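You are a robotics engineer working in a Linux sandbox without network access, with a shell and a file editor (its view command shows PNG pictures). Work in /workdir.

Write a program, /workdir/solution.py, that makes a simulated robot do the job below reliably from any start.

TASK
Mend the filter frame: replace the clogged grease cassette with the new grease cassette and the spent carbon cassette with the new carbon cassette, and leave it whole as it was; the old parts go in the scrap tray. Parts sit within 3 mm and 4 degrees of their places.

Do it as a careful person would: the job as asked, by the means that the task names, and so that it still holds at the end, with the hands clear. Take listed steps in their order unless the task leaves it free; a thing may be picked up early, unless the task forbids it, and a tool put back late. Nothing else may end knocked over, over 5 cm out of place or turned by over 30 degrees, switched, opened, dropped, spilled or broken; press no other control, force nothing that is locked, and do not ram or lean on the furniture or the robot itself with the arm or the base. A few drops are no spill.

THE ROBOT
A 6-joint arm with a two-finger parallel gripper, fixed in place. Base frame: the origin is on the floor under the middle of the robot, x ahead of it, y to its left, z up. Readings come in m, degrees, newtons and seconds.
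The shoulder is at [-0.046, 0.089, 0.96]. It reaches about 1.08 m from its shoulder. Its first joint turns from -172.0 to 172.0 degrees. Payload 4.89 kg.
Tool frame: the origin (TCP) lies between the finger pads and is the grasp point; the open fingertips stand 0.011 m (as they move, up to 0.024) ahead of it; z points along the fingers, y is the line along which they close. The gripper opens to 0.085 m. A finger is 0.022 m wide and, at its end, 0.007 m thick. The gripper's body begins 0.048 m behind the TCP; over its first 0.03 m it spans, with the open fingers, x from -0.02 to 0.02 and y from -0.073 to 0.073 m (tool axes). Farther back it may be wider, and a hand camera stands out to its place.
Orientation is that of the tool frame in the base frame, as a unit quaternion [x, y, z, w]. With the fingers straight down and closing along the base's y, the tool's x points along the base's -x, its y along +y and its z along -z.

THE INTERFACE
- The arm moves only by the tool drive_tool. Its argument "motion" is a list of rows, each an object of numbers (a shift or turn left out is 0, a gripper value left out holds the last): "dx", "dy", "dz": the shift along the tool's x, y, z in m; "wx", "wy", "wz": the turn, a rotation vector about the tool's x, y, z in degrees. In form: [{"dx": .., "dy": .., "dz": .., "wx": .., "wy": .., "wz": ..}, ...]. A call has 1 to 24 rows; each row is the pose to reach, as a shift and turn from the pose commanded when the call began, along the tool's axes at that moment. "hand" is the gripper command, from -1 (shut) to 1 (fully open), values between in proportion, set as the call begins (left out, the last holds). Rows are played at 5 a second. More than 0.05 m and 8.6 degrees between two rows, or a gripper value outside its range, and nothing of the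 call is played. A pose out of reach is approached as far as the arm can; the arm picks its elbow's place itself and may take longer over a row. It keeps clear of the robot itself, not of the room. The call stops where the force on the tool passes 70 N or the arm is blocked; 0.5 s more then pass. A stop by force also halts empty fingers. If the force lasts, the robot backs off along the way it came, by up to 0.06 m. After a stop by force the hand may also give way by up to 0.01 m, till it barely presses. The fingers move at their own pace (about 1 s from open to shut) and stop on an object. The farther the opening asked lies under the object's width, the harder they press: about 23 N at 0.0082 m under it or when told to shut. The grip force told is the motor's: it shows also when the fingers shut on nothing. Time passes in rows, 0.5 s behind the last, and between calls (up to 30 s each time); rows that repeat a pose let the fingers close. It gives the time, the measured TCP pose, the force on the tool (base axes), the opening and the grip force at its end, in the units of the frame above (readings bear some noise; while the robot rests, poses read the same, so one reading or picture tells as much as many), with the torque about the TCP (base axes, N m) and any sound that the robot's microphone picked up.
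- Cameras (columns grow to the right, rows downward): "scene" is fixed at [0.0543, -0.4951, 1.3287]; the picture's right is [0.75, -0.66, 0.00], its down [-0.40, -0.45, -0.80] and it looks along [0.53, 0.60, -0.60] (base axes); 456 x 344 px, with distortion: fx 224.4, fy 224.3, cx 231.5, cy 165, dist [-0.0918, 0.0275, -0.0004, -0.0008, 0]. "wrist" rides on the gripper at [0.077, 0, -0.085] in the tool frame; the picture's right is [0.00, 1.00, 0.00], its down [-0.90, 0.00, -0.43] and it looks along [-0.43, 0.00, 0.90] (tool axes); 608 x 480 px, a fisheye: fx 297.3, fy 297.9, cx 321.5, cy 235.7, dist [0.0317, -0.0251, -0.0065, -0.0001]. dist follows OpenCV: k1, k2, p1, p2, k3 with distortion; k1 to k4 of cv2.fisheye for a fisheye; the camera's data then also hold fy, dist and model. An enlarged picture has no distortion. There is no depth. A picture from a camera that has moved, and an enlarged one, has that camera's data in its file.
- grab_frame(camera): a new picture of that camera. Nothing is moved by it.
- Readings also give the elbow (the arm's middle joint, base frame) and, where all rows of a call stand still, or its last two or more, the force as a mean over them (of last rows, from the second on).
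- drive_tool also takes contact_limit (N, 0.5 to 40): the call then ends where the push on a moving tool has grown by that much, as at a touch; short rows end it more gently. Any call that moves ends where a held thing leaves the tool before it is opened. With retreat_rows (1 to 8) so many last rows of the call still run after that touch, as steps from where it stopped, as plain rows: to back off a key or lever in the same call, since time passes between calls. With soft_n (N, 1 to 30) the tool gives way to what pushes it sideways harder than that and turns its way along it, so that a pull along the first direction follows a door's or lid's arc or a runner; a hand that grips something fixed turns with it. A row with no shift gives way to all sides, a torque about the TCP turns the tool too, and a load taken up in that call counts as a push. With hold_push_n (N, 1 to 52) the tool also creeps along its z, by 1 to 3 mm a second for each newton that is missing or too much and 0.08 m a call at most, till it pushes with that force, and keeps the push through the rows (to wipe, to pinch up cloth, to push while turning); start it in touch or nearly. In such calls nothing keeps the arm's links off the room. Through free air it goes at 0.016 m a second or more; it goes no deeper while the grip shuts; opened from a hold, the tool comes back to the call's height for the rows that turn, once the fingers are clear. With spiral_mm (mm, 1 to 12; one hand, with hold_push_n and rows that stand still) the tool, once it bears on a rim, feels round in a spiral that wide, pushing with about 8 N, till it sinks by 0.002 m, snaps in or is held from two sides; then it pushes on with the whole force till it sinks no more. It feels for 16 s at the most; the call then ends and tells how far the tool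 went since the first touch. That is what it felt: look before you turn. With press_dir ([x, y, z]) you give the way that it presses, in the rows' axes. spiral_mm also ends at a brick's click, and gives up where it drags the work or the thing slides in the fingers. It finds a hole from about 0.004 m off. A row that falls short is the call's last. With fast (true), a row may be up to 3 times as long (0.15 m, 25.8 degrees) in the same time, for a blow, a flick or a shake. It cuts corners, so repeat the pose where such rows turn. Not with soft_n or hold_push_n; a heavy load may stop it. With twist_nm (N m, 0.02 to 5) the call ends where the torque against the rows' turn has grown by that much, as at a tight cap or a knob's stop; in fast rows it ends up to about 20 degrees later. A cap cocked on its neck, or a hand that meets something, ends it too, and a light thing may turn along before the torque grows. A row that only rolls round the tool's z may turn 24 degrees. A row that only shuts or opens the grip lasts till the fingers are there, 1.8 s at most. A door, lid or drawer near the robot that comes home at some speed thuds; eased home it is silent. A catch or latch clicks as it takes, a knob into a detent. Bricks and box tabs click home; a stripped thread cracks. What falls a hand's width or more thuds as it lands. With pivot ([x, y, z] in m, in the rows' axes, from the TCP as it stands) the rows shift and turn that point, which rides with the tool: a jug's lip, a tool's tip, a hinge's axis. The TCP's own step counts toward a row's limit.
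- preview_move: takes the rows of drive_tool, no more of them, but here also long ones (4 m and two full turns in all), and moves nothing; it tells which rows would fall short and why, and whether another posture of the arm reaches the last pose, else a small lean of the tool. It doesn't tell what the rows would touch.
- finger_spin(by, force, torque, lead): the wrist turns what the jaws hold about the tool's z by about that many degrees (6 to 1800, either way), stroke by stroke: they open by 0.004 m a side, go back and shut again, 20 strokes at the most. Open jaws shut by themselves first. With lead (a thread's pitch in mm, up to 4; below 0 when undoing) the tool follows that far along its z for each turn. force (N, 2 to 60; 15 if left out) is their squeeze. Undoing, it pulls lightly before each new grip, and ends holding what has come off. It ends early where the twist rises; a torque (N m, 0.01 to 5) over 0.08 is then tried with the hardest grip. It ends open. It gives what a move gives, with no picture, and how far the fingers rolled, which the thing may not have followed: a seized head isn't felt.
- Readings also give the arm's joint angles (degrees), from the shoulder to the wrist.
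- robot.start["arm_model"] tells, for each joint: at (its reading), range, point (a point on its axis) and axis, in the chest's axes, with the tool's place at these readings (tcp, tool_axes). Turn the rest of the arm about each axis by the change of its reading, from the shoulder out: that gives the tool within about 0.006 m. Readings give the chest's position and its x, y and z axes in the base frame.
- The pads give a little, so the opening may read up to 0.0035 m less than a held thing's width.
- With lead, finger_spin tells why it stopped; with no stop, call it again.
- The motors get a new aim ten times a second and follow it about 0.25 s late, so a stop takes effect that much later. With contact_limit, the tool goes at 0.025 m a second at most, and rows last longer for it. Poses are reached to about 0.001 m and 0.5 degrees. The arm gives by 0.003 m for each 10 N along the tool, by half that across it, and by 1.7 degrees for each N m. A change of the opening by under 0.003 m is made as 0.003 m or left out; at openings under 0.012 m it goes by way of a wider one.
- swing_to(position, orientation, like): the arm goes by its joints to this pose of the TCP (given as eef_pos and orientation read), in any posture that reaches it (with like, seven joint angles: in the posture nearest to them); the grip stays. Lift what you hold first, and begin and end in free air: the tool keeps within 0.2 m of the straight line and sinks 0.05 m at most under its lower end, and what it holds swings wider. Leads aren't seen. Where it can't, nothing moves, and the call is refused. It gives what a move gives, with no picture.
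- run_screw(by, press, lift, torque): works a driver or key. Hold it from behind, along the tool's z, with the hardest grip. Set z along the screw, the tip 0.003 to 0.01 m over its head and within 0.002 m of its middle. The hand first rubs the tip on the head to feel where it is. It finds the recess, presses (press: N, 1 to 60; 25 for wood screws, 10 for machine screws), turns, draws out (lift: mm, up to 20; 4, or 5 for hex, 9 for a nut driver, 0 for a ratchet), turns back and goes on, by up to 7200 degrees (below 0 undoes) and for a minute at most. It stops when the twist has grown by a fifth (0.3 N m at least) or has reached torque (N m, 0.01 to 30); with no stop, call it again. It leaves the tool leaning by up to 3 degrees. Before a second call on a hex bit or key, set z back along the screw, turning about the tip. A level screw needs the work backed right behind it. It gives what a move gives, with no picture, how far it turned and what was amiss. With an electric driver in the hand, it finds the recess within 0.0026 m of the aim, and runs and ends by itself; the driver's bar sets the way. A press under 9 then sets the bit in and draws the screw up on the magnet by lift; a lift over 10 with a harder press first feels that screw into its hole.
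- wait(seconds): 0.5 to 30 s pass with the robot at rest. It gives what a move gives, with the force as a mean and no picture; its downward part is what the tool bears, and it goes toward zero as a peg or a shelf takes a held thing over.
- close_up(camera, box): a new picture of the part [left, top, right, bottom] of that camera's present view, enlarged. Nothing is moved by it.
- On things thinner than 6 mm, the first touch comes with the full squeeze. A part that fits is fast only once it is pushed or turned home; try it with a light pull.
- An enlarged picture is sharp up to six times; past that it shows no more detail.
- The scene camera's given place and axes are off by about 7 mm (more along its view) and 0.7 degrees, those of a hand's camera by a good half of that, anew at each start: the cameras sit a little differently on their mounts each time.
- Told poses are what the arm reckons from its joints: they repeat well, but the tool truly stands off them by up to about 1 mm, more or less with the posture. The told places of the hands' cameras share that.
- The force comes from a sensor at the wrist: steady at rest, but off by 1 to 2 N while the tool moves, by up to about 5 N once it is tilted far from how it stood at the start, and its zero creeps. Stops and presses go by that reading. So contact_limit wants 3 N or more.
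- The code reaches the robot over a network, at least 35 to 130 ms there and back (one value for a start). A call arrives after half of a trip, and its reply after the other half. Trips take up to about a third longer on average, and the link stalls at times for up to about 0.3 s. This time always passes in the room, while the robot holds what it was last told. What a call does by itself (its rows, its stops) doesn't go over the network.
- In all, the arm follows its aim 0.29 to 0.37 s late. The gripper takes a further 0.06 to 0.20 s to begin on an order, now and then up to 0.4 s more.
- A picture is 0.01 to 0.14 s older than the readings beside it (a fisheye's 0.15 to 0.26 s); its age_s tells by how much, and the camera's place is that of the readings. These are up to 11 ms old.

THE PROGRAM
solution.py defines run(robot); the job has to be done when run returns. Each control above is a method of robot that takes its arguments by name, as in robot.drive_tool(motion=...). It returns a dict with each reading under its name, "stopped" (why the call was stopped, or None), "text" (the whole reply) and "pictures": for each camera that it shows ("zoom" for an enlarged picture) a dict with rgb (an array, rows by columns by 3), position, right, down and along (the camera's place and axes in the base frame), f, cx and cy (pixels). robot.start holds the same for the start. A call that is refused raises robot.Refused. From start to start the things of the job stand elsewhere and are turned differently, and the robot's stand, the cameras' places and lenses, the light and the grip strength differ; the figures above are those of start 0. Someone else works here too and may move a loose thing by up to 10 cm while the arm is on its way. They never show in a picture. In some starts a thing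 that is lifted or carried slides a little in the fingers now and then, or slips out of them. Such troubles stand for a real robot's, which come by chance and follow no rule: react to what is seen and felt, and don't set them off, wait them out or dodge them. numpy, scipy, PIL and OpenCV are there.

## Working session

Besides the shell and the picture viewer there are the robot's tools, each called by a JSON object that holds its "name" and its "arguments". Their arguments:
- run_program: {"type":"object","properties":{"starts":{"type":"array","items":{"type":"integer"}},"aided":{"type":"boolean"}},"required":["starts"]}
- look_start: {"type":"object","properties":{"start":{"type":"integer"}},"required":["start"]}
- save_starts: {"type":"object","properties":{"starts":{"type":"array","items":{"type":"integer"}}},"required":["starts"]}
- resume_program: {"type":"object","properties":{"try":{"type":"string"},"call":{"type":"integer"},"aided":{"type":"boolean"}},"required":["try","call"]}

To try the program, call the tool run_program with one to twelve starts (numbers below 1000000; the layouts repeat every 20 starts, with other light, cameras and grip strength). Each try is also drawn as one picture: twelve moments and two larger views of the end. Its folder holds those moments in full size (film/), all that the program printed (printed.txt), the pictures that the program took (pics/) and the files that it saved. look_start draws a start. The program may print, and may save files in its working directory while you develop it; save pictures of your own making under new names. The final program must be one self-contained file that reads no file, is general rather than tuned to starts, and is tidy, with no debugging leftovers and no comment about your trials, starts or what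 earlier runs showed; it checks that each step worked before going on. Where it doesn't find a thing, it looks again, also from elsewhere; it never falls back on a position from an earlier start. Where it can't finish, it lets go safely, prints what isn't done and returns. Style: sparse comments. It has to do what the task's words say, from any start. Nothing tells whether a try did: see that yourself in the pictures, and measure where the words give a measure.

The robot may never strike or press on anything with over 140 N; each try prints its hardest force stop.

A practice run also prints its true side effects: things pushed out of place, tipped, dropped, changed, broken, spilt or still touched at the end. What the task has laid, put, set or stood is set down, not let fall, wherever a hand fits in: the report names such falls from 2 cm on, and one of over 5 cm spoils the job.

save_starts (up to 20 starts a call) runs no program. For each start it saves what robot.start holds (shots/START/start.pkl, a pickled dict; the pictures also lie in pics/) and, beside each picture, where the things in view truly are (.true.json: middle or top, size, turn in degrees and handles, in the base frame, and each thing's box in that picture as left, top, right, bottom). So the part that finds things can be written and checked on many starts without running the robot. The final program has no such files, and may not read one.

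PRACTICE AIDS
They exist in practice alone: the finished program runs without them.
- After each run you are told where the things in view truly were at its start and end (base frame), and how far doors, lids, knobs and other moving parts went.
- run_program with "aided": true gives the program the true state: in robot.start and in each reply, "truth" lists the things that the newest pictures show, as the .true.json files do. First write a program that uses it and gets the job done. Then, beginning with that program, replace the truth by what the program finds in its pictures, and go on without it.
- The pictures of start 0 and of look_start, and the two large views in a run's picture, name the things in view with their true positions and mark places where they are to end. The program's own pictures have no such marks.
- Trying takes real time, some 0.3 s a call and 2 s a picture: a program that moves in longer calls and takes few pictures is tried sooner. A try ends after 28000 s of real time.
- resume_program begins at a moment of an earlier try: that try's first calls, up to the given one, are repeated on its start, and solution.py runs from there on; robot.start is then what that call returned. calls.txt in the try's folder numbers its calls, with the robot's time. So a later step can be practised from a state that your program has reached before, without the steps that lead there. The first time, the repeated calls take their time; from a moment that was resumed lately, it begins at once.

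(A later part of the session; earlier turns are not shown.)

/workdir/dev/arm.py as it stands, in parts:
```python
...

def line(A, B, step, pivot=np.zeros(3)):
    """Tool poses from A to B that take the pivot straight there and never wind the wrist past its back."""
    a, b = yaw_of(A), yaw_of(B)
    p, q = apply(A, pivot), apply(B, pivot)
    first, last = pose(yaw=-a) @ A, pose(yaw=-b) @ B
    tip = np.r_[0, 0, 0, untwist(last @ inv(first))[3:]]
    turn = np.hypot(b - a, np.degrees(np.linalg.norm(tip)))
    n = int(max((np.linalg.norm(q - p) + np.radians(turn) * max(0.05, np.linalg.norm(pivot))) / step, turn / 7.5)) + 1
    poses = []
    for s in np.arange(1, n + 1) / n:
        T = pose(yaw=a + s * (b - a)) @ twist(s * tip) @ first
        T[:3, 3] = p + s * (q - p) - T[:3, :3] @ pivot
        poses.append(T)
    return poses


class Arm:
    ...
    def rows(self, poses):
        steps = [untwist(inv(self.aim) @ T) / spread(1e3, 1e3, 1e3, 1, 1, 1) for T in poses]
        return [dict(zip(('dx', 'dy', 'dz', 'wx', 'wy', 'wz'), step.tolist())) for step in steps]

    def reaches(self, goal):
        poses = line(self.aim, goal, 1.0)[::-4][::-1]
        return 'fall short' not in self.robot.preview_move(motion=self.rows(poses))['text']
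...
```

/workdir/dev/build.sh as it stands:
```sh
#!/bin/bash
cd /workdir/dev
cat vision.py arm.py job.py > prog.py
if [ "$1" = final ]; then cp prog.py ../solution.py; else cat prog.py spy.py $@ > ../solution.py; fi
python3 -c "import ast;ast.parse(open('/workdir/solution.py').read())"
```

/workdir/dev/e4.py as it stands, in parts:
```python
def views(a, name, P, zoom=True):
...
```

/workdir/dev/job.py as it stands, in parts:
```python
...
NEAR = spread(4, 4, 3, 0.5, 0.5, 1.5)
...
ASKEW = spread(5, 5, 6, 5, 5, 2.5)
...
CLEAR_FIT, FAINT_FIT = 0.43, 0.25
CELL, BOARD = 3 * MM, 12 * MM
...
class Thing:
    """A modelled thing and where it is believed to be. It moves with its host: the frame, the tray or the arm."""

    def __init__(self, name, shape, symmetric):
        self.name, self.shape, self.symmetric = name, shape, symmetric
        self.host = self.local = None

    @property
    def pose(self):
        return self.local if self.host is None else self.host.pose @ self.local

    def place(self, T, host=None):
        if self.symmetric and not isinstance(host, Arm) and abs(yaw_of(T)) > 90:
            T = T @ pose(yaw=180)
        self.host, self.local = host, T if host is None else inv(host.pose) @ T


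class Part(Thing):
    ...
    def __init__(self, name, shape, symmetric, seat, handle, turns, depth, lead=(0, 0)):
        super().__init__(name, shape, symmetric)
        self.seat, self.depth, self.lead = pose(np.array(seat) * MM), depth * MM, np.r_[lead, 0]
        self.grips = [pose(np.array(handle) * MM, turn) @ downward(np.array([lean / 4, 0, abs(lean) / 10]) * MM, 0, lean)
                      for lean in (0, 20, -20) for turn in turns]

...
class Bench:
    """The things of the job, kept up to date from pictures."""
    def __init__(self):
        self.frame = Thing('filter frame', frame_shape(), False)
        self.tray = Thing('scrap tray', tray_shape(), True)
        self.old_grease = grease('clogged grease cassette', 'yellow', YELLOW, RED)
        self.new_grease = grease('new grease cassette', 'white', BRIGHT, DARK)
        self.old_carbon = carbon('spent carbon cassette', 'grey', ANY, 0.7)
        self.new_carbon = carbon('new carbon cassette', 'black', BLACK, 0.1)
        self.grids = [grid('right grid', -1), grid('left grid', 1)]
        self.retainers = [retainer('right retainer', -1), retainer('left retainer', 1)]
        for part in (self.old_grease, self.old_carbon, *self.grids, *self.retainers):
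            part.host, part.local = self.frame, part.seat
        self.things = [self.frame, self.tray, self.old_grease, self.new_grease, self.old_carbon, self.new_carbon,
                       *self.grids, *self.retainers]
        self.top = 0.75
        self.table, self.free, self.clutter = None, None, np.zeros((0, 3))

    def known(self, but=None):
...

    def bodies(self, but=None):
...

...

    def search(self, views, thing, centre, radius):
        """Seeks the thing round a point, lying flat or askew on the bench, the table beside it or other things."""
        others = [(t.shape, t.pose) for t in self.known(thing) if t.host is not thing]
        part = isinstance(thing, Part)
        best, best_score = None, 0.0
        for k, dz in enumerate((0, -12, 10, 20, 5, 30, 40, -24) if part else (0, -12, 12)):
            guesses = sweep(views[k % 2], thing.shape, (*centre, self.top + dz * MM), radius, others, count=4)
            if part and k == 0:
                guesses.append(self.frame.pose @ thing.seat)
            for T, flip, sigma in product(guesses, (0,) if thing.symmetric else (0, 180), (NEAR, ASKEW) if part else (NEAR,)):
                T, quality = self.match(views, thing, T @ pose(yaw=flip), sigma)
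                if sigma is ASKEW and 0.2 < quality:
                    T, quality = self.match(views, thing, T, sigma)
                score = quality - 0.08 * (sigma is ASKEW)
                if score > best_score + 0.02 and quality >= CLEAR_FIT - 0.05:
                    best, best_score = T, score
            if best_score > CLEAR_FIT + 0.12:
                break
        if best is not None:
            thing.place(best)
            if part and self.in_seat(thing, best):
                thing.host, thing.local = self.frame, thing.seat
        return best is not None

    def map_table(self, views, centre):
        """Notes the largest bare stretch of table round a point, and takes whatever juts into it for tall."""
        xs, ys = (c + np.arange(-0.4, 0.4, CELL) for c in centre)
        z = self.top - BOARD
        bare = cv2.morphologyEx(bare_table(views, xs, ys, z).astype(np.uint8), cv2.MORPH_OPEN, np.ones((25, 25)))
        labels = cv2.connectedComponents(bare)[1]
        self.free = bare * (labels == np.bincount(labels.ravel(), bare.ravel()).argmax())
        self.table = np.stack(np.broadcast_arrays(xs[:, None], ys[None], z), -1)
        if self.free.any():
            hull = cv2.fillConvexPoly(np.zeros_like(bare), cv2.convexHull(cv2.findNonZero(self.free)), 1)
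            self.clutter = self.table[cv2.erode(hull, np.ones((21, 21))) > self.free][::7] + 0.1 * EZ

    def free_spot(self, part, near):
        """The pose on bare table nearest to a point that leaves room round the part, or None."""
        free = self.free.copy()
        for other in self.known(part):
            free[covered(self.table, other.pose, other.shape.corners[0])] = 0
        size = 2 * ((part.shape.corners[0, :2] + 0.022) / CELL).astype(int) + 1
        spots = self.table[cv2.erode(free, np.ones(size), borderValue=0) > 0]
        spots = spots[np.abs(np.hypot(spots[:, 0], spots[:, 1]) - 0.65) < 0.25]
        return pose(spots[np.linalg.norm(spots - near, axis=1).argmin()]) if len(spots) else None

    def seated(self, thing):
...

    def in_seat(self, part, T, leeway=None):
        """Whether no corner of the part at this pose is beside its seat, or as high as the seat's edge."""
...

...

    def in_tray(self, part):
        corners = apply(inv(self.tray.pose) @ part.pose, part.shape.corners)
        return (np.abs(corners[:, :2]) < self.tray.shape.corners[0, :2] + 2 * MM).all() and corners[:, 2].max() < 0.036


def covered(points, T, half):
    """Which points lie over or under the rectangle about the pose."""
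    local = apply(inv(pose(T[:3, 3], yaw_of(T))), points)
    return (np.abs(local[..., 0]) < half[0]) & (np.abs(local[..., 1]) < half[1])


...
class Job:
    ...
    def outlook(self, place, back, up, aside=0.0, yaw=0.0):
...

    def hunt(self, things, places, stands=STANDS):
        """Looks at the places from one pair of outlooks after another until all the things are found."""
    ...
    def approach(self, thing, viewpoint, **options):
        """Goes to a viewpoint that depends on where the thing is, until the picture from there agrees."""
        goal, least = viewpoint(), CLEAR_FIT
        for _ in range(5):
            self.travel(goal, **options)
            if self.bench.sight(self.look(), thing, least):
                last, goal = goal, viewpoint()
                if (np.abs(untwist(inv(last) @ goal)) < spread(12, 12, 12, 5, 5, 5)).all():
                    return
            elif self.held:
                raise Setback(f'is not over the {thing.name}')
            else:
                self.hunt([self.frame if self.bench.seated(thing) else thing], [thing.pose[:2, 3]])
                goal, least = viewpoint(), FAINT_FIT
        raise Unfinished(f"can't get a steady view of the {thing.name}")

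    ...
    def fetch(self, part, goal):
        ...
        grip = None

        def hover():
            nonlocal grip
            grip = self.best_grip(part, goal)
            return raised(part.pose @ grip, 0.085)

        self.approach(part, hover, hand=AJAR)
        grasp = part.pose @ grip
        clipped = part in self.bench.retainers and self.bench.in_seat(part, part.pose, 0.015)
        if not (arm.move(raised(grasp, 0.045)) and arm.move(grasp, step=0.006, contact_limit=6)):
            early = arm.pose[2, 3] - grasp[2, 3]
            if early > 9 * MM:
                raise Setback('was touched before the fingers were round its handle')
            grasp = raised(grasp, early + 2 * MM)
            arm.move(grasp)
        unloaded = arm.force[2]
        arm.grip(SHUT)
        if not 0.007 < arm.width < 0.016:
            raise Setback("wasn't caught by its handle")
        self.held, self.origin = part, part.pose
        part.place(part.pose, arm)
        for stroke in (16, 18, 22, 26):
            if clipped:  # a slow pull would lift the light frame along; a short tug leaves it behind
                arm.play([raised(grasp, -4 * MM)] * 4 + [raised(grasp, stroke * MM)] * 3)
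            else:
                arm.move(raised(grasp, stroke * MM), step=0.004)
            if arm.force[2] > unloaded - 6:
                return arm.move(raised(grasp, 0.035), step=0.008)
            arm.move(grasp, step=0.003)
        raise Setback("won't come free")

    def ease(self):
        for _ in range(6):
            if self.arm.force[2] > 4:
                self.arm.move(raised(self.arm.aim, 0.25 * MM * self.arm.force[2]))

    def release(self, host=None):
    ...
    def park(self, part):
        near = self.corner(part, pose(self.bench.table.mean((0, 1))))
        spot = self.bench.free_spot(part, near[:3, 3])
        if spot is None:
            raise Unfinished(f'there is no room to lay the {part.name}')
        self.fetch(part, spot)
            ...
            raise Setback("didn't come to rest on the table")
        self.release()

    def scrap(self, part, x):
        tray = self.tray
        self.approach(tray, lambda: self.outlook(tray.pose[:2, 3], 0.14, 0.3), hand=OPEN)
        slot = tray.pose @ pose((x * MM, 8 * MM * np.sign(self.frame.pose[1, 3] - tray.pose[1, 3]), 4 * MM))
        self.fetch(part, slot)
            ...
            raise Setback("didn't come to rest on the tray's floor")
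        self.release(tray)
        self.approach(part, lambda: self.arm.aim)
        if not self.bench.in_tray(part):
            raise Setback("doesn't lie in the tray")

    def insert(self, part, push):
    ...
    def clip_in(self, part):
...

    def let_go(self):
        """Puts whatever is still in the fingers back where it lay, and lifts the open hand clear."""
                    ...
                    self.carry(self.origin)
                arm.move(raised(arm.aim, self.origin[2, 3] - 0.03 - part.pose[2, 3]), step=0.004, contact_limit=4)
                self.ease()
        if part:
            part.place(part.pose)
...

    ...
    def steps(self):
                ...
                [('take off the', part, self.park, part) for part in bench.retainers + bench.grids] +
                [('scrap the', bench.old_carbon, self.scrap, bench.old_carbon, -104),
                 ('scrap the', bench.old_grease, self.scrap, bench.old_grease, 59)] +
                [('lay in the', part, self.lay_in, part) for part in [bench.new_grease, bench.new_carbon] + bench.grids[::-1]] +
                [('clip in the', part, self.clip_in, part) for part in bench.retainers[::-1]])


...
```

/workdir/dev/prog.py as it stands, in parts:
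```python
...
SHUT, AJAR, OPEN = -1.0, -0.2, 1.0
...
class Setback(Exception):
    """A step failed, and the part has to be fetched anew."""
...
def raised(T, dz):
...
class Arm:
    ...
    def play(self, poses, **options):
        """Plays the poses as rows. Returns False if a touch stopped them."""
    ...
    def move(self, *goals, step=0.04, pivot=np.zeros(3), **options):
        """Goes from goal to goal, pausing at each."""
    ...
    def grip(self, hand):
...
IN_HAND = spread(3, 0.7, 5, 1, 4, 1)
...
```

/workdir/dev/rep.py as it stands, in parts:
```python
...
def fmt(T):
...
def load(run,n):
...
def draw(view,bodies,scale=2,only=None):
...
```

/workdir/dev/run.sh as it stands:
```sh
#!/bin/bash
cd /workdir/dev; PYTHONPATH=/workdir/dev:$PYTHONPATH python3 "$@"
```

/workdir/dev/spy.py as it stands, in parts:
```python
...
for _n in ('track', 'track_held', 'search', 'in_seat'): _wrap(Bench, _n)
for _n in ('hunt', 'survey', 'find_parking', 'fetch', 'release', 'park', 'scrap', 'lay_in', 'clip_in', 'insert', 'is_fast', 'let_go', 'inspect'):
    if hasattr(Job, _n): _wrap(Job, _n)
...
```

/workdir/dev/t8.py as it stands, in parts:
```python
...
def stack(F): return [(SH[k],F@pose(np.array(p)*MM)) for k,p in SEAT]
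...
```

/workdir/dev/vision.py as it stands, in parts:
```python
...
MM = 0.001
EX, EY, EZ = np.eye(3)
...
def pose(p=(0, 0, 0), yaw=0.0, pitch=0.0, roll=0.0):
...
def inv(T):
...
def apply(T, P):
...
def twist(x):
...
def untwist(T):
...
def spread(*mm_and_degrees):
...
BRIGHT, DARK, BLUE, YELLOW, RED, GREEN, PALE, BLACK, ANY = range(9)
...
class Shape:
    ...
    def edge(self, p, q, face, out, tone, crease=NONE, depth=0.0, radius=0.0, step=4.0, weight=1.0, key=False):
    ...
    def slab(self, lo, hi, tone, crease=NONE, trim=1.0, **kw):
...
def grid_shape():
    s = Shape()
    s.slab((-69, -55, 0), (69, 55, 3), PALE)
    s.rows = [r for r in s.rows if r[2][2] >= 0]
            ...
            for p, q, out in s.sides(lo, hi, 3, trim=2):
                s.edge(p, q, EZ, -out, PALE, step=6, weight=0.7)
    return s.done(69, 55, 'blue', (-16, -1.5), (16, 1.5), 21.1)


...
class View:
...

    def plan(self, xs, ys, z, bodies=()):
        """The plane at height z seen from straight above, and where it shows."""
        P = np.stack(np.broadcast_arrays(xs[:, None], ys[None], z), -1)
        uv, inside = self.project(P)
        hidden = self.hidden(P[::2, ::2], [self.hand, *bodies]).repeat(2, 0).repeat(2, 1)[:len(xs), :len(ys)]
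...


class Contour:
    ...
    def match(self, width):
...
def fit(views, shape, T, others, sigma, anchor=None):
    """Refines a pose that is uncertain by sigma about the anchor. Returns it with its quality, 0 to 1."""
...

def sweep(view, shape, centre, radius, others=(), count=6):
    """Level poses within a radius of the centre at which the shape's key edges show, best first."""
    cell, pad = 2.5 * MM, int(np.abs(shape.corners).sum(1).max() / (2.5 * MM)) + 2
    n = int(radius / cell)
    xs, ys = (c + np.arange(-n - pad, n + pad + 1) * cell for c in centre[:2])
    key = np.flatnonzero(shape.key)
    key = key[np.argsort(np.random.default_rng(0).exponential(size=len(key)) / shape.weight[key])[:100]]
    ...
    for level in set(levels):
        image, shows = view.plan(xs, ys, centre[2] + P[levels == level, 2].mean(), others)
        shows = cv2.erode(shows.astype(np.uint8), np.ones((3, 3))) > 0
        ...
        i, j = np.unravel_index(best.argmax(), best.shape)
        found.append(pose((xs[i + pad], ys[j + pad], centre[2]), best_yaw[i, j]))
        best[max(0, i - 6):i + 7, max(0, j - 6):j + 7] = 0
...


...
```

```bash
cd /workdir/dev; cp job.py job_v3.py; cp vision.py vision_v3.py; cp arm.py arm_v3.py
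python3 - <<'EOF'
import re
def sub(fn, a, b):
    s=open(fn).read(); assert s.count(a)==1,(fn,a,s.count(a)); open(fn,'w').write(s.replace(a,b))
sub('arm.py','''        steps = [untwist(inv(self.aim) @ T) / spread(1e3, 1e3, 1e3, 1, 1, 1) for T in poses]
        return''','''        steps = [untwist(inv(self.aim) @ T) / spread(1e3, 1e3, 1e3, 1, 1, 1) for T in poses]
        for last, step in zip(steps, steps[1:]):
            if abs(step[5] - last[5]) > 180:  # past half a turn, keep on the same way round
                step[3:] *= 1 - 360 / np.linalg.norm(step[3:])
        return''')
sub('arm.py','''def line(A''','''def backed(T, distance):
    return T @ pose(-distance * EZ)


def line(A''')
sub('vision.py','''    def plan(self, xs, ys, z, bodies=()):
        """The plane at height z seen from straight above, and where it shows."""
        P = np.stack(np.broadcast_arrays(xs[:, None], ys[None], z), -1)
''','''    def plan(self, xs, ys, z, bodies=(), base=np.eye(4)):
        """The plane at height z over the base seen from straight above, and where it shows."""
        P = apply(base, np.stack(np.broadcast_arrays(xs[:, None], ys[None], z), -1))
''')
sub('vision.py','''def sweep(view, shape, centre, radius, others=(), count=6):
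    """Level poses within a radius of the centre at which the shape's key edges show, best first."""''','''def sweep(view, shape, base, radius, others, count):
    """Poses on the base's plane, within a radius of it, at which the shape's key edges show, best first."""''')
sub('vision.py','''    xs, ys = (c + np.arange(-n - pad, n + pad + 1) * cell for c in centre[:2])
''','''    xs = np.arange(-n - pad, n + pad + 1) * cell
''')
sub('vision.py','view.plan(xs, ys, centre[2] + P[levels == level, 2].mean(), others)','view.plan(xs, xs, P[levels == level, 2].mean(), others, base)')
sub('vision.py','found.append(pose((xs[i + pad], ys[j + pad], centre[2]), best_yaw[i, j]))','found.append(base @ pose((xs[i + pad], xs[j + pad], 0), best_yaw[i, j]))')

s=open('job.py').read()
a=s.index('    def search('); b=s.index('    def map_table(')
s=s[:a]+'''    def search(self, views, thing, centre, radius):
        """Seeks the thing round a point: lying on the bench, the table or other things, and then leaning on them."""
        others = [(t.shape, t.pose) for t in self.known(thing) if t.host is not thing]
        part = isinstance(thing, Part)
        planes = [(dz, 0, 0) for dz in ((0, -12, 10, 20, 5, 30, 40, -24) if part else (0, -12, 12))]
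        if part and thing.local is not None:
            planes += product((12, 28, 44), (16, 30), range(0, 360, 45))
        best, best_score = None, 0.0
        for k, (dz, tilt, toward) in enumerate(planes):
            base = pose((*centre, self.top + dz * MM), toward, tilt)
            guesses = sweep(views[k % 2], thing.shape, base, 0.07 if tilt else radius, others, 1 if tilt else 4)
            if part and k == 0:
                guesses.append(self.frame.pose @ thing.seat)
            for T, flip, sigma in product(guesses, (0,) if thing.symmetric else (0, 180), (NEAR, ASKEW) if part else (NEAR,)):
                T, quality = self.match(views, thing, T @ pose(yaw=flip), sigma)
                if sigma is ASKEW and 0.2 < quality:
                    T, quality = self.match(views, thing, T, sigma)
                score = quality - 0.08 * (sigma is ASKEW)
                if score > best_score + 0.02 and quality >= CLEAR_FIT - 0.05:
                    best, best_score = T, score
            if best_score > CLEAR_FIT + (0.12 if not tilt else 0):
                break
        if best is not None:
            thing.place(best)
            if part and self.in_seat(thing, best):
                thing.host, thing.local = self.frame, thing.seat
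        return best is not None

'''+s[b:]
open('job.py','w').write(s)
EOF
./build.sh; grep -n "picture\|INJECT" /workdir/runs/022_start2/log.txt | tail -9 | cut -c1-150
```

```text
368:  #136 picture v029 [485.1 244.3 953.0 y179.89 p0.11 r180.00]
387:    #140 picture v030 [585.9 193.9 884.0 y174.96 p-0.01 r179.89]
397:  INJECT drop of right grid [586.1 -240.4 814.1 y-5.19 p-0.03 r-0.06]
405:  #154 picture v031 [453.8 -307.4 953.7 y179.89 p0.00 r-179.66]
407:  #156 picture v032 [453.8 -207.9 953.5 y179.89 p-0.00 r179.89]
411:  #158 picture v033 [454.4 -358.0 1033.4 y-144.83 p0.03 r179.89]
413:  #160 picture v034 [453.4 -157.5 1033.7 y144.83 p-0.07 r179.78]
417:  #162 picture v035 [414.3 -318.0 1204.0 y-179.88 p-0.23 r179.77]
419:  #164 picture v036 [414.0 -198.1 1203.2 y-179.88 p-0.23 r179.77]
```

```bash
cd /workdir/dev; cat > /tmp/a.py <<'EOF'
from rep import *
ims=[]
for n,up in ((31,0.2),(33,0.28)):
    v,b=load('022_start2',n); v2,_=load('022_start2',n+1)
    print([(t['name'],t['centre'],t['yaw'],t['tilt']) for t in v.truth if 'grid' in t['name']])
    g=b.grids[0]
    m=b.match
    def mm(*a):
        T,q=m(*a)
        if q>0.3: print('  cand %.2f'%q,fmt(T))
        return T,q
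    b.match=mm
    t=time.time(); print(b.search([v,v2],g,g.pose[:2,3],up),fmt(g.pose),time.time()-t)
    ims.append(draw(v,b.bodies(),2,g.shape)[200:800,300:1000])
cv2.imwrite('/tmp/a.png',np.hstack(ims))
EOF
./run.sh /tmp/a.py
```

```text
[('backing grid', [0.596, 0.323, 0.779], -95.0, 0), ('backing grid', [0.589, -0.257, 0.774], -91.0, 27)]
  cand 0.35 [590.9 -261.1 765.0 y-0.28 p-0.43 r-27.04]
  cand 0.35 [591.9 -262.3 763.5 y-1.02 p-1.45 r-30.73]
  cand 0.33 [590.8 -262.3 765.0 y-1.14 p-0.71 r-30.21]
  cand 0.35 [590.7 -261.1 765.3 y179.76 p0.66 r27.07]
  cand 0.35 [591.0 -261.3 764.8 y179.58 p0.57 r27.62]
  cand 0.33 [588.9 -260.8 767.7 y179.80 p-0.22 r26.19]
False [553.6 -257.6 812.4 y-4.16 p-0.14 r0.06] 33.14660406112671
[('backing grid', [0.596, 0.323, 0.779], -95.0, 0), ('backing grid', [0.589, -0.257, 0.774], -91.0, 27)]
  cand 0.35 [590.7 -261.3 765.3 y179.76 p-0.07 r26.72]
  cand 0.35 [591.6 -262.4 763.6 y178.94 p1.31 r31.31]
  cand 0.35 [591.8 -262.2 763.1 y179.45 p0.89 r30.79]
  cand 0.36 [591.6 -262.4 763.7 y178.82 p1.46 r31.44]
  cand 0.36 [591.5 -262.3 763.8 y-0.82 p-0.60 r-30.34]
  cand 0.36 [591.3 -262.5 764.1 y-1.23 p-1.44 r-31.52]
  cand 0.36 [591.5 -262.4 763.8 y-1.28 p-1.56 r-31.50]
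  cand 0.36 [591.0 -262.6 764.6 y178.64 p1.54 r31.36]
  cand 0.36 [591.3 -262.6 764.1 y178.52 p1.72 r31.61]
False [553.6 -257.6 812.4 y-4.16 p-0.14 r0.06] 28.582396030426025
```

View /tmp/a.png

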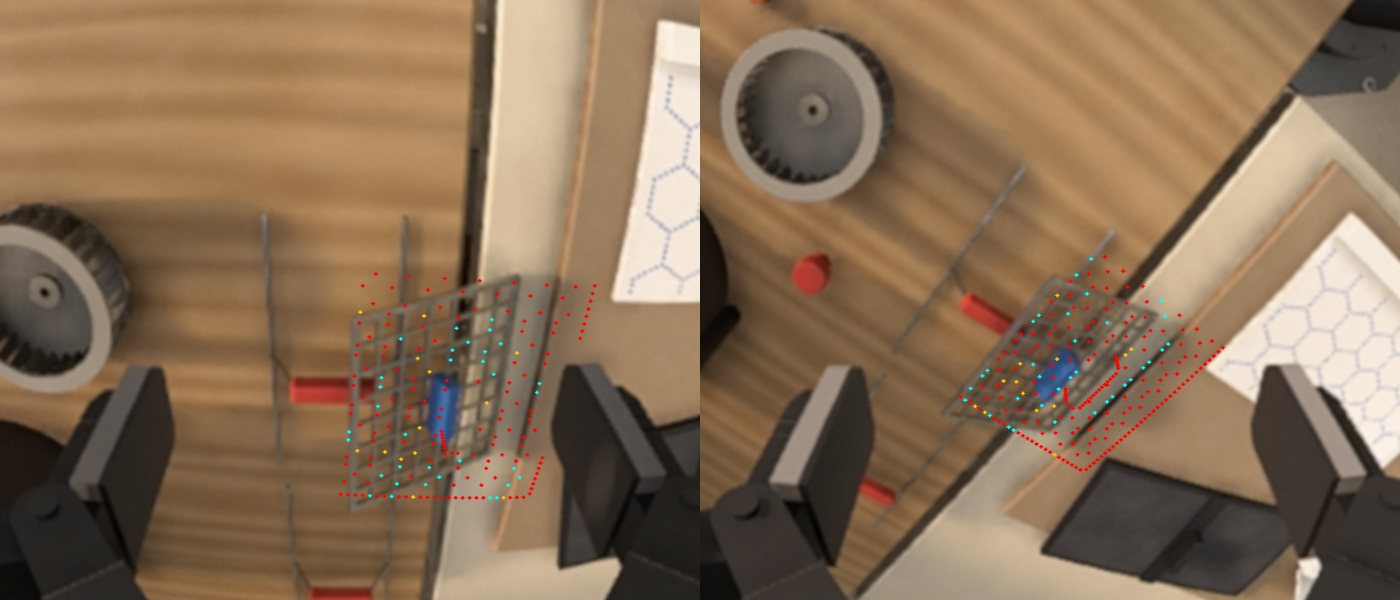

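```bash
cd /workdir/dev; cat > /tmp/a.py <<'EOF'
from rep import *
import glob,re,copy
rng=np.random.default_rng(1)
def variant(s):
    s=copy.copy(s); s.tone=np.where(s.tone==PALE,ANY,s.tone); return s
out=[]
for run in ('020_start17','021_start8','021_start5','022_start10','022_start6','022_start4'):
    L=open(f'/workdir/runs/{run}/log.txt').read().split('\n'); n=None
    for l in L:
        m=re.search(r'picture v(\d+)',l)
        if m: n=int(m[1])
        m=re.search(r'(track_held|track) (\w+ grid) True \[(.*?)\]',l)
        if m:
            v,b=load(run,n); g=b.by[m[2]]; x=[float(a.lstrip('ypr')) for a in m[3].split()]
            T=pose(np.array(x[:3])*MM,*x[3:]); held=m[1]=='track_held'
            sig=IN_HAND if held else NEAR; anc=v.tool if held else T
            T0=anc@twist(rng.uniform(-1,1,6)*sig)@inv(anc)@T
            r=[]
            for s in (g.shape,variant(g.shape)):
                U,q=fit([v],s,T0,b.bodies(g),sig,v.tool if held else None)
                d=untwist(inv(T)@U)/spread(1,1,1,1,1,1); r+=[q,np.abs(d[:3]).max(),np.abs(d[3:]).max()]
            out.append([held]+r)
out=np.array(out)
for h in (0,1):
    o=out[out[:,0]==h,1:]; print(h,len(o)); print(np.percentile(o,[0,10,50,90,100],axis=0).round(2))
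EOF
./run.sh /tmp/a.py
```

```text
0 17
[[0.5  0.01 0.07 0.57 0.01 0.09]
 [0.62 0.04 0.1  0.64 0.04 0.1 ]
 [0.68 0.08 0.26 0.69 0.07 0.26]
 [0.73 0.22 0.4  0.73 0.21 0.4 ]
 [0.75 0.24 0.55 0.74 0.24 0.59]]
1 22
[[0.43 0.03 0.02 0.47 0.03 0.04]
 [0.5  0.04 0.08 0.53 0.04 0.08]
 [0.56 0.08 0.15 0.6  0.06 0.14]
 [0.62 0.12 0.29 0.65 0.19 0.37]
 [0.64 0.16 0.49 0.69 0.41 0.76]]
```

```bash
cd /workdir/dev; python3 - <<'EOF'
def sub(fn, a, b):
    s=open(fn).read(); assert s.count(a)==1,(fn,a,s.count(a)); open(fn,'w').write(s.replace(a,b))
sub('vision.py',"s.slab((-69, -55, 0), (69, 55, 3), PALE)","s.slab((-69, -55, 0), (69, 55, 3), ANY)")
sub('vision.py',"s.edge(p, q, EZ, -out, PALE, step=6, weight=0.7)","s.edge(p, q, EZ, -out, ANY, step=6, weight=0.7)")

sub('job.py','''    def free_spot(self, part, near):
        """The pose on bare table nearest to a point that leaves room round the part, or None."""
        free = self.free.copy()
        for other in self.known(part):
            free[covered(self.table, other.pose, other.shape.corners[0])] = 0
        size = 2 * ((part.shape.corners[0, :2] + 0.022) / CELL).astype(int) + 1
        spots = self.table[cv2.erode(free, np.ones(size), borderValue=0) > 0]
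        spots = spots[np.abs(np.hypot(spots[:, 0], spots[:, 1]) - 0.65) < 0.25]
        return pose(spots[np.linalg.norm(spots - near, axis=1).argmin()]) if len(spots) else None
''','''    def free_spot(self, part, near, later):
        """A pose on bare table with room round the part, or None. The spots nearest to a point are kept for later parts."""
        free = self.free.copy()
        for other in self.known(part):
            free[covered(self.table, other.pose, other.shape.corners[0])] = 0
        for half in [p.shape.corners[0, :2] for p in (*later[::-1], part)]:
            spots = self.table[cv2.erode(free, np.ones(2 * ((half + 0.022) / CELL).astype(int) + 1), borderValue=0) > 0]
            spots = spots[np.abs(np.hypot(spots[:, 0], spots[:, 1]) - 0.65) < 0.25]
            if not len(spots):
                return self.free_spot(part, near, later[1:]) if later else None
            spot = pose(spots[np.linalg.norm(spots - near, axis=1).argmin()])
            free[covered(self.table, spot, half + CELL)] = 0
        return spot
''')
sub('job.py','''        spot = self.bench.free_spot(part, near[:3, 3])
''','''        covers = self.bench.retainers + self.bench.grids
        spot = self.bench.free_spot(part, near[:3, 3], covers[covers.index(part) + 1:])
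''')
s=open('job.py').read()
a=s.index('        grasp = part.pose @ grip\n'); b=s.index('    def ease(')
s=s[:a]+'''        grasp = part.pose @ grip
        clipped = part in self.bench.retainers and self.bench.in_seat(part, part.pose, 0.015)
        if not (arm.move(backed(grasp, 0.045)) and arm.move(grasp, step=0.006, contact_limit=6)):
            early = np.linalg.norm(arm.pose[:3, 3] - grasp[:3, 3])
            if early > 9 * MM:
                raise Setback('was touched before the fingers were round its handle')
            grasp = backed(grasp, early + 2 * MM)
            arm.move(grasp)
        unloaded, arm.heard = arm.force[2], ''
        arm.grip(SHUT)
        if not 0.007 < arm.width < 0.016:
            raise Setback("wasn't caught by its handle")
        self.held, self.origin = part, part.pose
        part.place(part.pose, arm)
        if clipped and 'pop' not in arm.heard:  # a slow pull would lift the light frame along; a short tug leaves it behind
            arm.play([raised(grasp, dz * MM) for dz in (min(30 + 6 * part.tugs, 48), 16, 16, 16)])
            part.tugs += 1
        else:
            arm.move(raised(grasp, 16 * MM), step=0.004)
        if arm.force[2] < unloaded - 6:
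            raise Setback("won't come free")
        arm.move(raised(grasp, 0.035), step=0.008)

'''+s[b:]
open('job.py','w').write(s)
sub('job.py',"            return raised(part.pose @ grip, 0.085)\n","            return backed(part.pose @ grip, 0.085)\n")
sub('job.py',"        self.grips = [pose(","        self.tugs = 0\n        self.grips = [pose(")
sub('job.py','''                arm.move(raised(arm.aim, self.origin[2, 3] - 0.03 - part.pose[2, 3]), step=0.004, contact_limit=4)
                self.ease()
''','''                for _ in range(5):
                    arm.move(raised(arm.aim, self.origin[2, 3] - 0.03 - part.pose[2, 3]), step=0.004, contact_limit=4)
                    if arm.force[2] > -3:
                        break
                self.ease()
''')
sub('job.py','''        self.release(tray)
        self.approach(part, lambda: self.arm.aim)
        if not self.bench.in_tray(part):
            raise Setback("doesn't lie in the tray")
''','''        self.release()
        if not self.in_tray(part):
            raise Setback("doesn't lie in the tray")
''')
sub('job.py','''    def scrap(self, part, x):
        tray = self.tray
        self.approach(tray, lambda: self.outlook(tray.pose[:2, 3], 0.14, 0.3), hand=OPEN)
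''','''    def watch(self, thing):
        self.approach(thing, lambda: self.outlook(thing.pose[:2, 3], 0.14, 0.28), hand=OPEN)

    def in_tray(self, part):
        """Looks whether the part lies flat in the tray."""
        self.watch(self.tray)
        self.approach(part, lambda: self.arm.aim)
        corners = apply(inv(self.tray.pose) @ part.pose, part.shape.corners)
        return (np.abs(corners[:, :2]) < self.tray.shape.corners[0, :2] + 3 * MM).all() and corners[:, 2].max() < 0.036

    def scrap(self, part, x):
        tray = self.tray
        self.watch(tray)
''')
s=open('job.py').read()
a=s.index('    def in_tray(self, part):\n        corners'); b=s.index('\ndef covered(')
s=s[:a].rstrip()+'\n\n'+s[b:]
open('job.py','w').write(s)
EOF
./build.sh; ./run.sh - <<'EOF'
from rep import *
v,b=load('022_start2',31); v2,_=load('022_start2',32)
g=b.grids[0]
t=time.time(); print(b.search([v,v2],g,g.pose[:2,3],0.2),fmt(g.pose),time.time()-t, b.match([v,v2],g,g.pose,NEAR)[1])
import glob
for run in ('021_start2','021_start4','021_start5','021_start8','022_start10','022_start6'):
    d=pickle.load(open(f'/workdir/runs/{run}/state03.pkl','rb')); b=Bench(); by={t.name:t for t in b.things}
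    for t in b.things:
        h,l=d['things'][t.name]; t.host=by.get(h); t.local=t.seat if isinstance(l,str) else l
    b.free=d['free']; b.table=np.stack(np.broadcast_arrays(d['table'][0][:,None],d['table'][1][None],d['table'][2]),-1)
    c=b.retainers+b.grids; out=[]
    for i,p in enumerate(c):
        near=(b.frame.pose@p.seat)[:3,3]; near[1]=b.frame.pose[1,3]-0.5
        s=b.free_spot(p,near,c[i+1:]); p.place(s); out.append(s[:2,3].round(2).tolist())
    print(run,near.round(2),out)
EOF
```

```text
True [589.8 -261.2 766.4 y-0.71 p-0.37 r-29.15] 14.290064573287964 0.4692617331737295
021_start2 [ 0.6  -0.24  0.77] [[0.35, -0.44], [0.41, -0.33], [0.75, -0.33], [0.59, -0.33]]
021_start4 [ 0.63 -0.21  0.77] [[0.46, -0.38], [0.46, -0.28], [0.82, -0.28], [0.64, -0.28]]
021_start5 [ 0.7  -0.16  0.77] [[0.41, -0.32], [0.51, -0.21], [0.86, -0.23], [0.7, -0.23]]
021_start8 [ 0.79 -0.14  0.77] [[0.51, -0.35], [0.48, -0.45], [0.65, -0.23], [0.8, -0.23]]
022_start10 [ 0.61 -0.25  0.77] [[0.34, -0.44], [0.41, -0.34], [0.78, -0.33], [0.61, -0.33]]
022_start6 [ 0.81 -0.2   0.77] [[0.56, -0.45], [0.62, -0.31], [0.52, -0.57], [0.81, -0.33]]
```

```bash
cd /workdir/dev; python3 - <<'EOF'
def sub(fn, a, b):
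    s=open(fn).read(); assert s.count(a)==1,(fn,a,s.count(a)); open(fn,'w').write(s.replace(a,b))
sub('job.py',"It moves with its host: the frame, the tray or the arm.","It moves with its host, the frame or the arm.")
sub('job.py',"        self.top = 0.75\n","        self.slots = {self.old_carbon: -104 * MM, self.old_grease: 59 * MM}  # along the tray\n        self.top = 0.75\n")
sub('job.py',"def scrap(self, part, x):","def scrap(self, part):")
sub('job.py',"pose((x * MM, 8 * MM","pose((self.bench.slots[part], 8 * MM")
sub('job.py','''                [('scrap the', bench.old_carbon, self.scrap, bench.old_carbon, -104),
                 ('scrap the', bench.old_grease, self.scrap, bench.old_grease, 59)] +
''','''                [('scrap the', part, self.scrap, part) for part in bench.slots] +
''')
sub('job.py','''for part in bench.retainers[::-1]])''','''for part in bench.retainers[::-1]] +
                [('check the', part, self.recheck, part) for part in [*bench.retainers, *bench.slots]])''')
sub('job.py','''    def let_go(self):''','''    def recheck(self, part):
        if part in self.bench.slots:
            if not self.in_tray(part):
                self.scrap(part)
        else:
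            self.hunt([part], [part.pose[:2, 3]])
            if not self.bench.seated(part):
                self.clip_in(part)

    def let_go(self):''')
sub('spy.py',"'inspect'","'recheck'")
EOF
./build.sh
```

```text
(no output)
```

{"name": "run_program", "arguments": {"starts": [20,21,23,24,27,29,31,32], "aided": true}}

```text
start 20: the program ran to its end; ended at 382 s after 155 calls; force stops 0; side effects: none; picture: runs/024_start20/film.png
truly, at the start (base frame, m): filter frame middle [0.802, 0.231, 0.792], turned -86.0 degrees; new grease cassette middle [0.61, -0.049, 0.771], turned -92.0 degrees; new carbon cassette middle [0.793, -0.056, 0.767], turned -92.0 degrees; backing grid middle [0.792, 0.296, 0.779], turned -86.0 degrees; backing grid middle [0.801, 0.166, 0.779], turned -86.0 degrees; wire retainer middle [0.782, 0.295, 0.795], turned -86.0 degrees; wire retainer middle [0.791, 0.165, 0.795], turned -86.0 degrees; clogged grease cassette middle [0.786, 0.23, 0.775], turned -86.0 degrees; spent carbon cassette middle [0.796, 0.231, 0.776], turned -86.0 degrees; scrap top [0.739, 0.556, 0.756], turned -92.0 degrees
truly, at the end (base frame, m): filter frame middle [0.802, 0.231, 0.792], turned -86.0 degrees; new grease cassette middle [0.61, -0.049, 0.771], turned -92.0 degrees; new carbon cassette middle [0.793, -0.056, 0.767], turned -92.0 degrees; backing grid middle [0.801, -0.379, 0.75], turned -90.0 degrees; backing grid middle [0.639, -0.382, 0.75], turned -90.0 degrees; wire retainer middle [0.507, -0.501, 0.761], turned -90.0 degrees; wire retainer middle [0.5, -0.605, 0.761], turned -90.0 degrees; clogged grease cassette middle [0.798, 0.546, 0.775], turned -92.0 degrees; spent carbon cassette middle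 [0.635, 0.552, 0.771], turned -92.0 degrees; scrap top [0.739, 0.556, 0.756], turned -92.0 degrees
Stopped: can't find the clogged grease cassette. Not done: scrap the clogged grease cassette, lay in the new grease cassette, lay in the new carbon cassette, lay in the left grid, lay in the right grid, clip in the left retainer, clip in the right retainer, check the right retainer, check the left retainer, check the spent carbon cassette, check the clogged grease cassette

start 21: the program ran to its end; ended at 403 s after 175 calls; force stops 0; side effects: none; picture: runs/024_start21/film.png
truly, at the start (base frame, m): filter frame middle [0.689, 0.312, 0.792], turned -94.0 degrees; new grease cassette middle [0.59, 0.021, 0.771], turned -90.0 degrees; new carbon cassette middle [0.773, 0.022, 0.767], turned -90.0 degrees; backing grid middle [0.688, 0.377, 0.779], turned -94.0 degrees; backing grid middle [0.678, 0.248, 0.779], turned -94.0 degrees; wire retainer middle [0.678, 0.378, 0.795], turned -94.0 degrees; wire retainer middle [0.668, 0.248, 0.795], turned -94.0 degrees; clogged grease cassette middle [0.673, 0.313, 0.775], turned -94.0 degrees; spent carbon cassette middle [0.683, 0.312, 0.776], turned -94.0 degrees; scrap top [0.692, 0.632, 0.756], turned -90.0 degrees; brown work board middle [0.694, 0.327, 0.746], turned -90.0 degrees
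truly, at the end (base frame, m): filter frame middle [0.686, 0.309, 0.792], turned -94.0 degrees; new grease cassette middle [0.59, 0.021, 0.771], turned -90.0 degrees; new carbon cassette middle [0.773, 0.022, 0.767], turned -90.0 degrees; backing grid middle [0.676, -0.279, 0.75], turned -90.0 degrees; backing grid middle [0.837, -0.279, 0.75], turned -90.0 degrees; wire retainer middle [0.493, -0.262, 0.761], turned -90.0 degrees; wire retainer middle [0.456, -0.367, 0.761], turned -90.0 degrees; clogged grease cassette middle [0.752, 0.624, 0.775], turned -90.0 degrees; spent carbon cassette middle [0.59, 0.624, 0.771], turned -90.0 degrees; scrap top [0.692, 0.632, 0.756], turned -90.0 degrees
the right retainer won't come free
Stopped: can't find the clogged grease cassette. Not done: scrap the clogged grease cassette, lay in the new grease cassette, lay in the new carbon cassette, lay in the left grid, lay in the right grid, clip in the left retainer, clip in the right retainer, check the right retainer, check the left retainer, check the spent carbon cassette, check the clogged grease cassette

start 23: the program ran to its end; ended at 664 s after 403 calls; force stops 0; side effects: none; picture: runs/024_start23/film.png
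truly, at the start (base frame, m): filter frame middle [0.758, 0.214, 0.792], turned -87.0 degrees; new grease cassette middle [0.628, -0.064, 0.771], turned -90.0 degrees; new carbon cassette middle [0.869, -0.065, 0.767], turned 88.0 degrees; backing grid middle [0.75, 0.278, 0.779], turned -87.0 degrees; backing grid middle [0.755, 0.149, 0.779], turned -87.0 degrees; wire retainer middle [0.74, 0.278, 0.795], turned -87.0 degrees; wire retainer middle [0.746, 0.148, 0.795], turned -87.0 degrees; clogged grease cassette middle [0.743, 0.213, 0.775], turned -87.0 degrees; spent carbon cassette middle [0.753, 0.213, 0.776], turned -87.0 degrees; scrap top [0.729, 0.547, 0.756], turned -90.0 degrees; brown work board middle [0.731, 0.242, 0.746], turned -90.0 degrees
truly, at the end (base frame, m): filter frame middle [0.758, 0.214, 0.792], turned -87.0 degrees; new grease cassette middle [0.743, 0.213, 0.775], turned -87.0 degrees; new carbon cassette middle [0.753, 0.213, 0.776], turned 93.0 degrees; backing grid middle [0.75, 0.278, 0.779], turned -87.0 degrees; backing grid middle [0.756, 0.148, 0.779], turned -87.0 degrees; wire retainer middle [0.74, 0.278, 0.795], turned -87.0 degrees; wire retainer middle [0.745, 0.148, 0.795], turned -87.0 degrees; clogged grease cassette middle [0.791, 0.539, 0.775], turned -90.0 degrees; spent carbon cassette middle [0.627, 0.538, 0.771], turned -90.0 degrees; scrap top [0.729, 0.547, 0.756], turned -90.0 degrees; scrap tray middle [0.729, 0.547, 0.772], turned -90.0 degrees; brown work board middle [0.731, 0.242, 0.746], turned -90.0 degrees
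the left retainer slipped out of the fingers
the left grid slipped out of the fingers
the left grid slipped out of the fingers
the right grid doesn't sit in its seat
The filter frame is mended.

start 24: the program ran to its end; ended at 799 s after 367 calls; force stops 0; side effects: none; picture: runs/024_start24/film.png
truly, at the start (base frame, m): filter frame middle [0.649, 0.295, 0.792], turned -80.0 degrees; new grease cassette middle [0.574, -0.04, 0.771], turned 97.0 degrees; new carbon cassette middle [0.827, -0.038, 0.767], turned -99.0 degrees; backing grid middle [0.632, 0.358, 0.779], turned -80.0 degrees; backing grid middle [0.654, 0.229, 0.779], turned -80.0 degrees; wire retainer middle [0.622, 0.356, 0.795], turned -80.0 degrees; wire retainer middle [0.644, 0.228, 0.795], turned -80.0 degrees; clogged grease cassette middle [0.633, 0.292, 0.775], turned -80.0 degrees; spent carbon cassette middle [0.643, 0.294, 0.776], turned -80.0 degrees; scrap top [0.665, 0.624, 0.756], turned -89.0 degrees
truly, at the end (base frame, m): filter frame middle [0.649, 0.295, 0.792], turned -80.0 degrees; new grease cassette middle [0.633, 0.292, 0.775], turned -80.0 degrees; new carbon cassette middle [0.643, 0.294, 0.776], turned -80.0 degrees; backing grid middle [0.633, 0.358, 0.779], turned -80.0 degrees; backing grid middle [0.655, 0.23, 0.779], turned -80.0 degrees; wire retainer middle [0.622, 0.356, 0.795], turned -80.0 degrees; wire retainer middle [0.644, 0.228, 0.795], turned -81.0 degrees; clogged grease cassette middle [0.726, 0.617, 0.775], turned -89.0 degrees; spent carbon cassette middle [0.561, 0.616, 0.771], turned -89.0 degrees; scrap top [0.665, 0.624, 0.756], turned -89.0 degrees; scrap tray middle [0.665, 0.624, 0.772], turned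 -89.0 degrees; brown work board middle [0.669, 0.319, 0.746], turned -89.0 degrees
the new carbon cassette wasn't caught by its handle
the left grid slipped out of the fingers
The filter frame is mended.

start 27: the program ran to its end; ended at 748 s after 381 calls; force stops 0; side effects: none; picture: runs/024_start27/film.png
truly, at the start (base frame, m): filter frame middle [0.665, 0.198, 0.792], turned -93.0 degrees; new grease cassette middle [0.593, -0.132, 0.771], turned 95.0 degrees; new carbon cassette middle [0.83, -0.126, 0.767], turned 6.0 degrees; backing grid middle [0.662, 0.264, 0.779], turned -93.0 degrees; backing grid middle [0.655, 0.134, 0.779], turned -93.0 degrees; wire retainer middle [0.652, 0.264, 0.795], turned -93.0 degrees; wire retainer middle [0.645, 0.134, 0.795], turned -93.0 degrees; clogged grease cassette middle [0.649, 0.199, 0.775], turned -93.0 degrees; spent carbon cassette middle [0.659, 0.199, 0.776], turned -93.0 degrees; scrap top [0.722, 0.518, 0.756], turned -90.0 degrees; brown work board middle [0.721, 0.213, 0.746], turned -90.0 degrees; scrap tray middle [0.722, 0.518, 0.772], turned -90.0 degrees
truly, at the end (base frame, m): filter frame middle [0.664, 0.199, 0.792], turned -93.0 degrees; new grease cassette middle [0.649, 0.2, 0.775], turned -93.0 degrees; new carbon cassette middle [0.659, 0.198, 0.776], turned 87.0 degrees; backing grid middle [0.663, 0.263, 0.779], turned -93.0 degrees; backing grid middle [0.655, 0.134, 0.779], turned -93.0 degrees; wire retainer middle [0.652, 0.264, 0.795], turned -93.0 degrees; wire retainer middle [0.645, 0.135, 0.795], turned -94.0 degrees; clogged grease cassette middle [0.784, 0.508, 0.775], turned -90.0 degrees; spent carbon cassette middle [0.62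, 0.51, 0.771], turned -90.0 degrees; scrap top [0.722, 0.518, 0.756], turned -90.0 degrees; scrap tray middle [0.722, 0.518, 0.772], turned -90.0 degrees; brown work board middle [0.721, 0.213, 0.746], turned -90.0 degrees
the new carbon cassette wasn't caught by its handle
the new carbon cassette doesn't sit in its seat
The filter frame is mended.

start 29: the program ran to its end; ended at 408 s after 176 calls; force stops 0; side effects: none; picture: runs/024_start29/film.png
truly, at the start (base frame, m): filter frame middle [0.82, 0.2, 0.792], turned -97.0 degrees; new grease cassette middle [0.66, -0.074, 0.771], turned -92.0 degrees; new carbon cassette middle [0.913, -0.133, 0.767], turned -84.0 degrees; backing grid middle [0.822, 0.265, 0.779], turned -97.0 degrees; backing grid middle [0.806, 0.136, 0.779], turned -97.0 degrees; wire retainer middle [0.812, 0.267, 0.795], turned -97.0 degrees; wire retainer middle [0.796, 0.138, 0.795], turned -97.0 degrees; clogged grease cassette middle [0.804, 0.202, 0.775], turned -97.0 degrees; spent carbon cassette middle [0.814, 0.201, 0.776], turned -97.0 degrees; scrap top [0.784, 0.532, 0.756], turned -92.0 degrees; brown work board middle [0.774, 0.228, 0.746], turned -92.0 degrees
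truly, at the end (base frame, m): filter frame middle [0.817, 0.203, 0.792], turned -97.0 degrees; new grease cassette middle [0.66, -0.074, 0.771], turned -92.0 degrees; new carbon cassette middle [0.913, -0.133, 0.767], turned -84.0 degrees; backing grid middle [0.814, -0.379, 0.75], turned -90.0 degrees; wire retainer middle [0.627, -0.365, 0.761], turned -90.0 degrees; wire retainer middle [0.555, -0.501, 0.761], turned -90.0 degrees; clogged grease cassette middle [0.843, 0.523, 0.775], turned -92.0 degrees; spent carbon cassette middle [0.682, 0.528, 0.771], turned -92.0 degrees; scrap top [0.784, 0.532, 0.756], turned -92.0 degrees
the left retainer won't come free
Stopped: can't find the clogged grease cassette. Not done: scrap the clogged grease cassette, lay in the new grease cassette, lay in the new carbon cassette, lay in the left grid, lay in the right grid, clip in the left retainer, clip in the right retainer, check the right retainer, check the left retainer, check the spent carbon cassette, check the clogged grease cassette

start 31: the program ran to its end; ended at 775 s after 395 calls; force stops 0; side effects: none; picture: runs/024_start31/film.png
truly, at the start (base frame, m): filter frame middle [0.669, 0.218, 0.792], turned -95.0 degrees; new grease cassette middle [0.572, -0.079, 0.771], turned -90.0 degrees; new carbon cassette middle [0.796, -0.142, 0.767], turned 51.0 degrees; backing grid middle [0.669, 0.283, 0.779], turned -95.0 degrees; backing grid middle [0.657, 0.154, 0.779], turned -95.0 degrees; wire retainer middle [0.659, 0.284, 0.795], turned -95.0 degrees; wire retainer middle [0.647, 0.155, 0.795], turned -95.0 degrees; clogged grease cassette middle [0.653, 0.219, 0.775], turned -95.0 degrees; spent carbon cassette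 middle [0.663, 0.218, 0.776], turned -95.0 degrees; scrap top [0.682, 0.53, 0.756], turned -90.0 degrees; brown work board middle [0.679, 0.225, 0.746], turned -90.0 degrees
truly, at the end (base frame, m): filter frame middle [0.669, 0.218, 0.792], turned -95.0 degrees; new grease cassette middle [0.652, 0.22, 0.775], turned -95.0 degrees; new carbon cassette middle [0.664, 0.218, 0.776], turned 85.0 degrees; backing grid middle [0.668, 0.283, 0.779], turned -95.0 degrees; backing grid middle [0.658, 0.154, 0.779], turned -95.0 degrees; wire retainer middle [0.659, 0.284, 0.795], turned -95.0 degrees; wire retainer middle [0.647, 0.155, 0.795], turned -95.0 degrees; clogged grease cassette middle [0.741, 0.521, 0.775], turned -91.0 degrees; spent carbon cassette middle [0.578, 0.523, 0.771], turned -90.0 degrees; scrap top [0.682, 0.53, 0.756], turned -90.0 degrees; scrap tray middle [0.682, 0.53, 0.772], turned -90.0 degrees; brown work board middle [0.679, 0.225, 0.746], turned -90.0 degrees
the left grid doesn't sit in its seat
the left retainer slipped out of the fingers
the right retainer slipped out of the fingers
The filter frame is mended.

start 32: the program ran to its end; ended at 546 s after 309 calls; force stops 0; side effects: none; picture: runs/024_start32/film.png
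truly, at the start (base frame, m): filter frame middle [0.739, 0.216, 0.792], turned -83.0 degrees; new grease cassette middle [0.587, -0.134, 0.771], turned 87.0 degrees; new carbon cassette middle [0.781, -0.124, 0.767], turned 91.0 degrees; backing grid middle [0.725, 0.279, 0.779], turned -83.0 degrees; backing grid middle [0.74, 0.15, 0.779], turned -83.0 degrees; wire retainer middle [0.715, 0.278, 0.795], turned -83.0 degrees; wire retainer middle [0.73, 0.149, 0.795], turned -83.0 degrees; clogged grease cassette middle [0.723, 0.214, 0.775], turned -83.0 degrees; spent carbon cassette middle [0.733, 0.215, 0.776], turned -83.0 degrees; scrap top [0.719, 0.531, 0.756], turned -90.0 degrees
truly, at the end (base frame, m): filter frame middle [0.738, 0.216, 0.792], turned -83.0 degrees; new grease cassette middle [0.723, 0.214, 0.775], turned -83.0 degrees; new carbon cassette middle [0.733, 0.215, 0.776], turned 97.0 degrees; backing grid middle [0.726, 0.28, 0.779], turned -83.0 degrees; backing grid middle [0.741, 0.151, 0.779], turned -83.0 degrees; wire retainer middle [0.715, 0.278, 0.795], turned -83.0 degrees; wire retainer middle [0.73, 0.149, 0.795], turned -83.0 degrees; clogged grease cassette middle [0.78, 0.522, 0.775], turned -90.0 degrees; spent carbon cassette middle [0.616, 0.524, 0.771], turned -91.0 degrees; scrap top [0.719, 0.531, 0.756], turned -90.0 degrees; scrap tray middle [0.719, 0.531, 0.772], turned -90.0 degrees; brown work board middle [0.716, 0.226, 0.746], turned -90.0 degrees
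The filter frame is mended.
```

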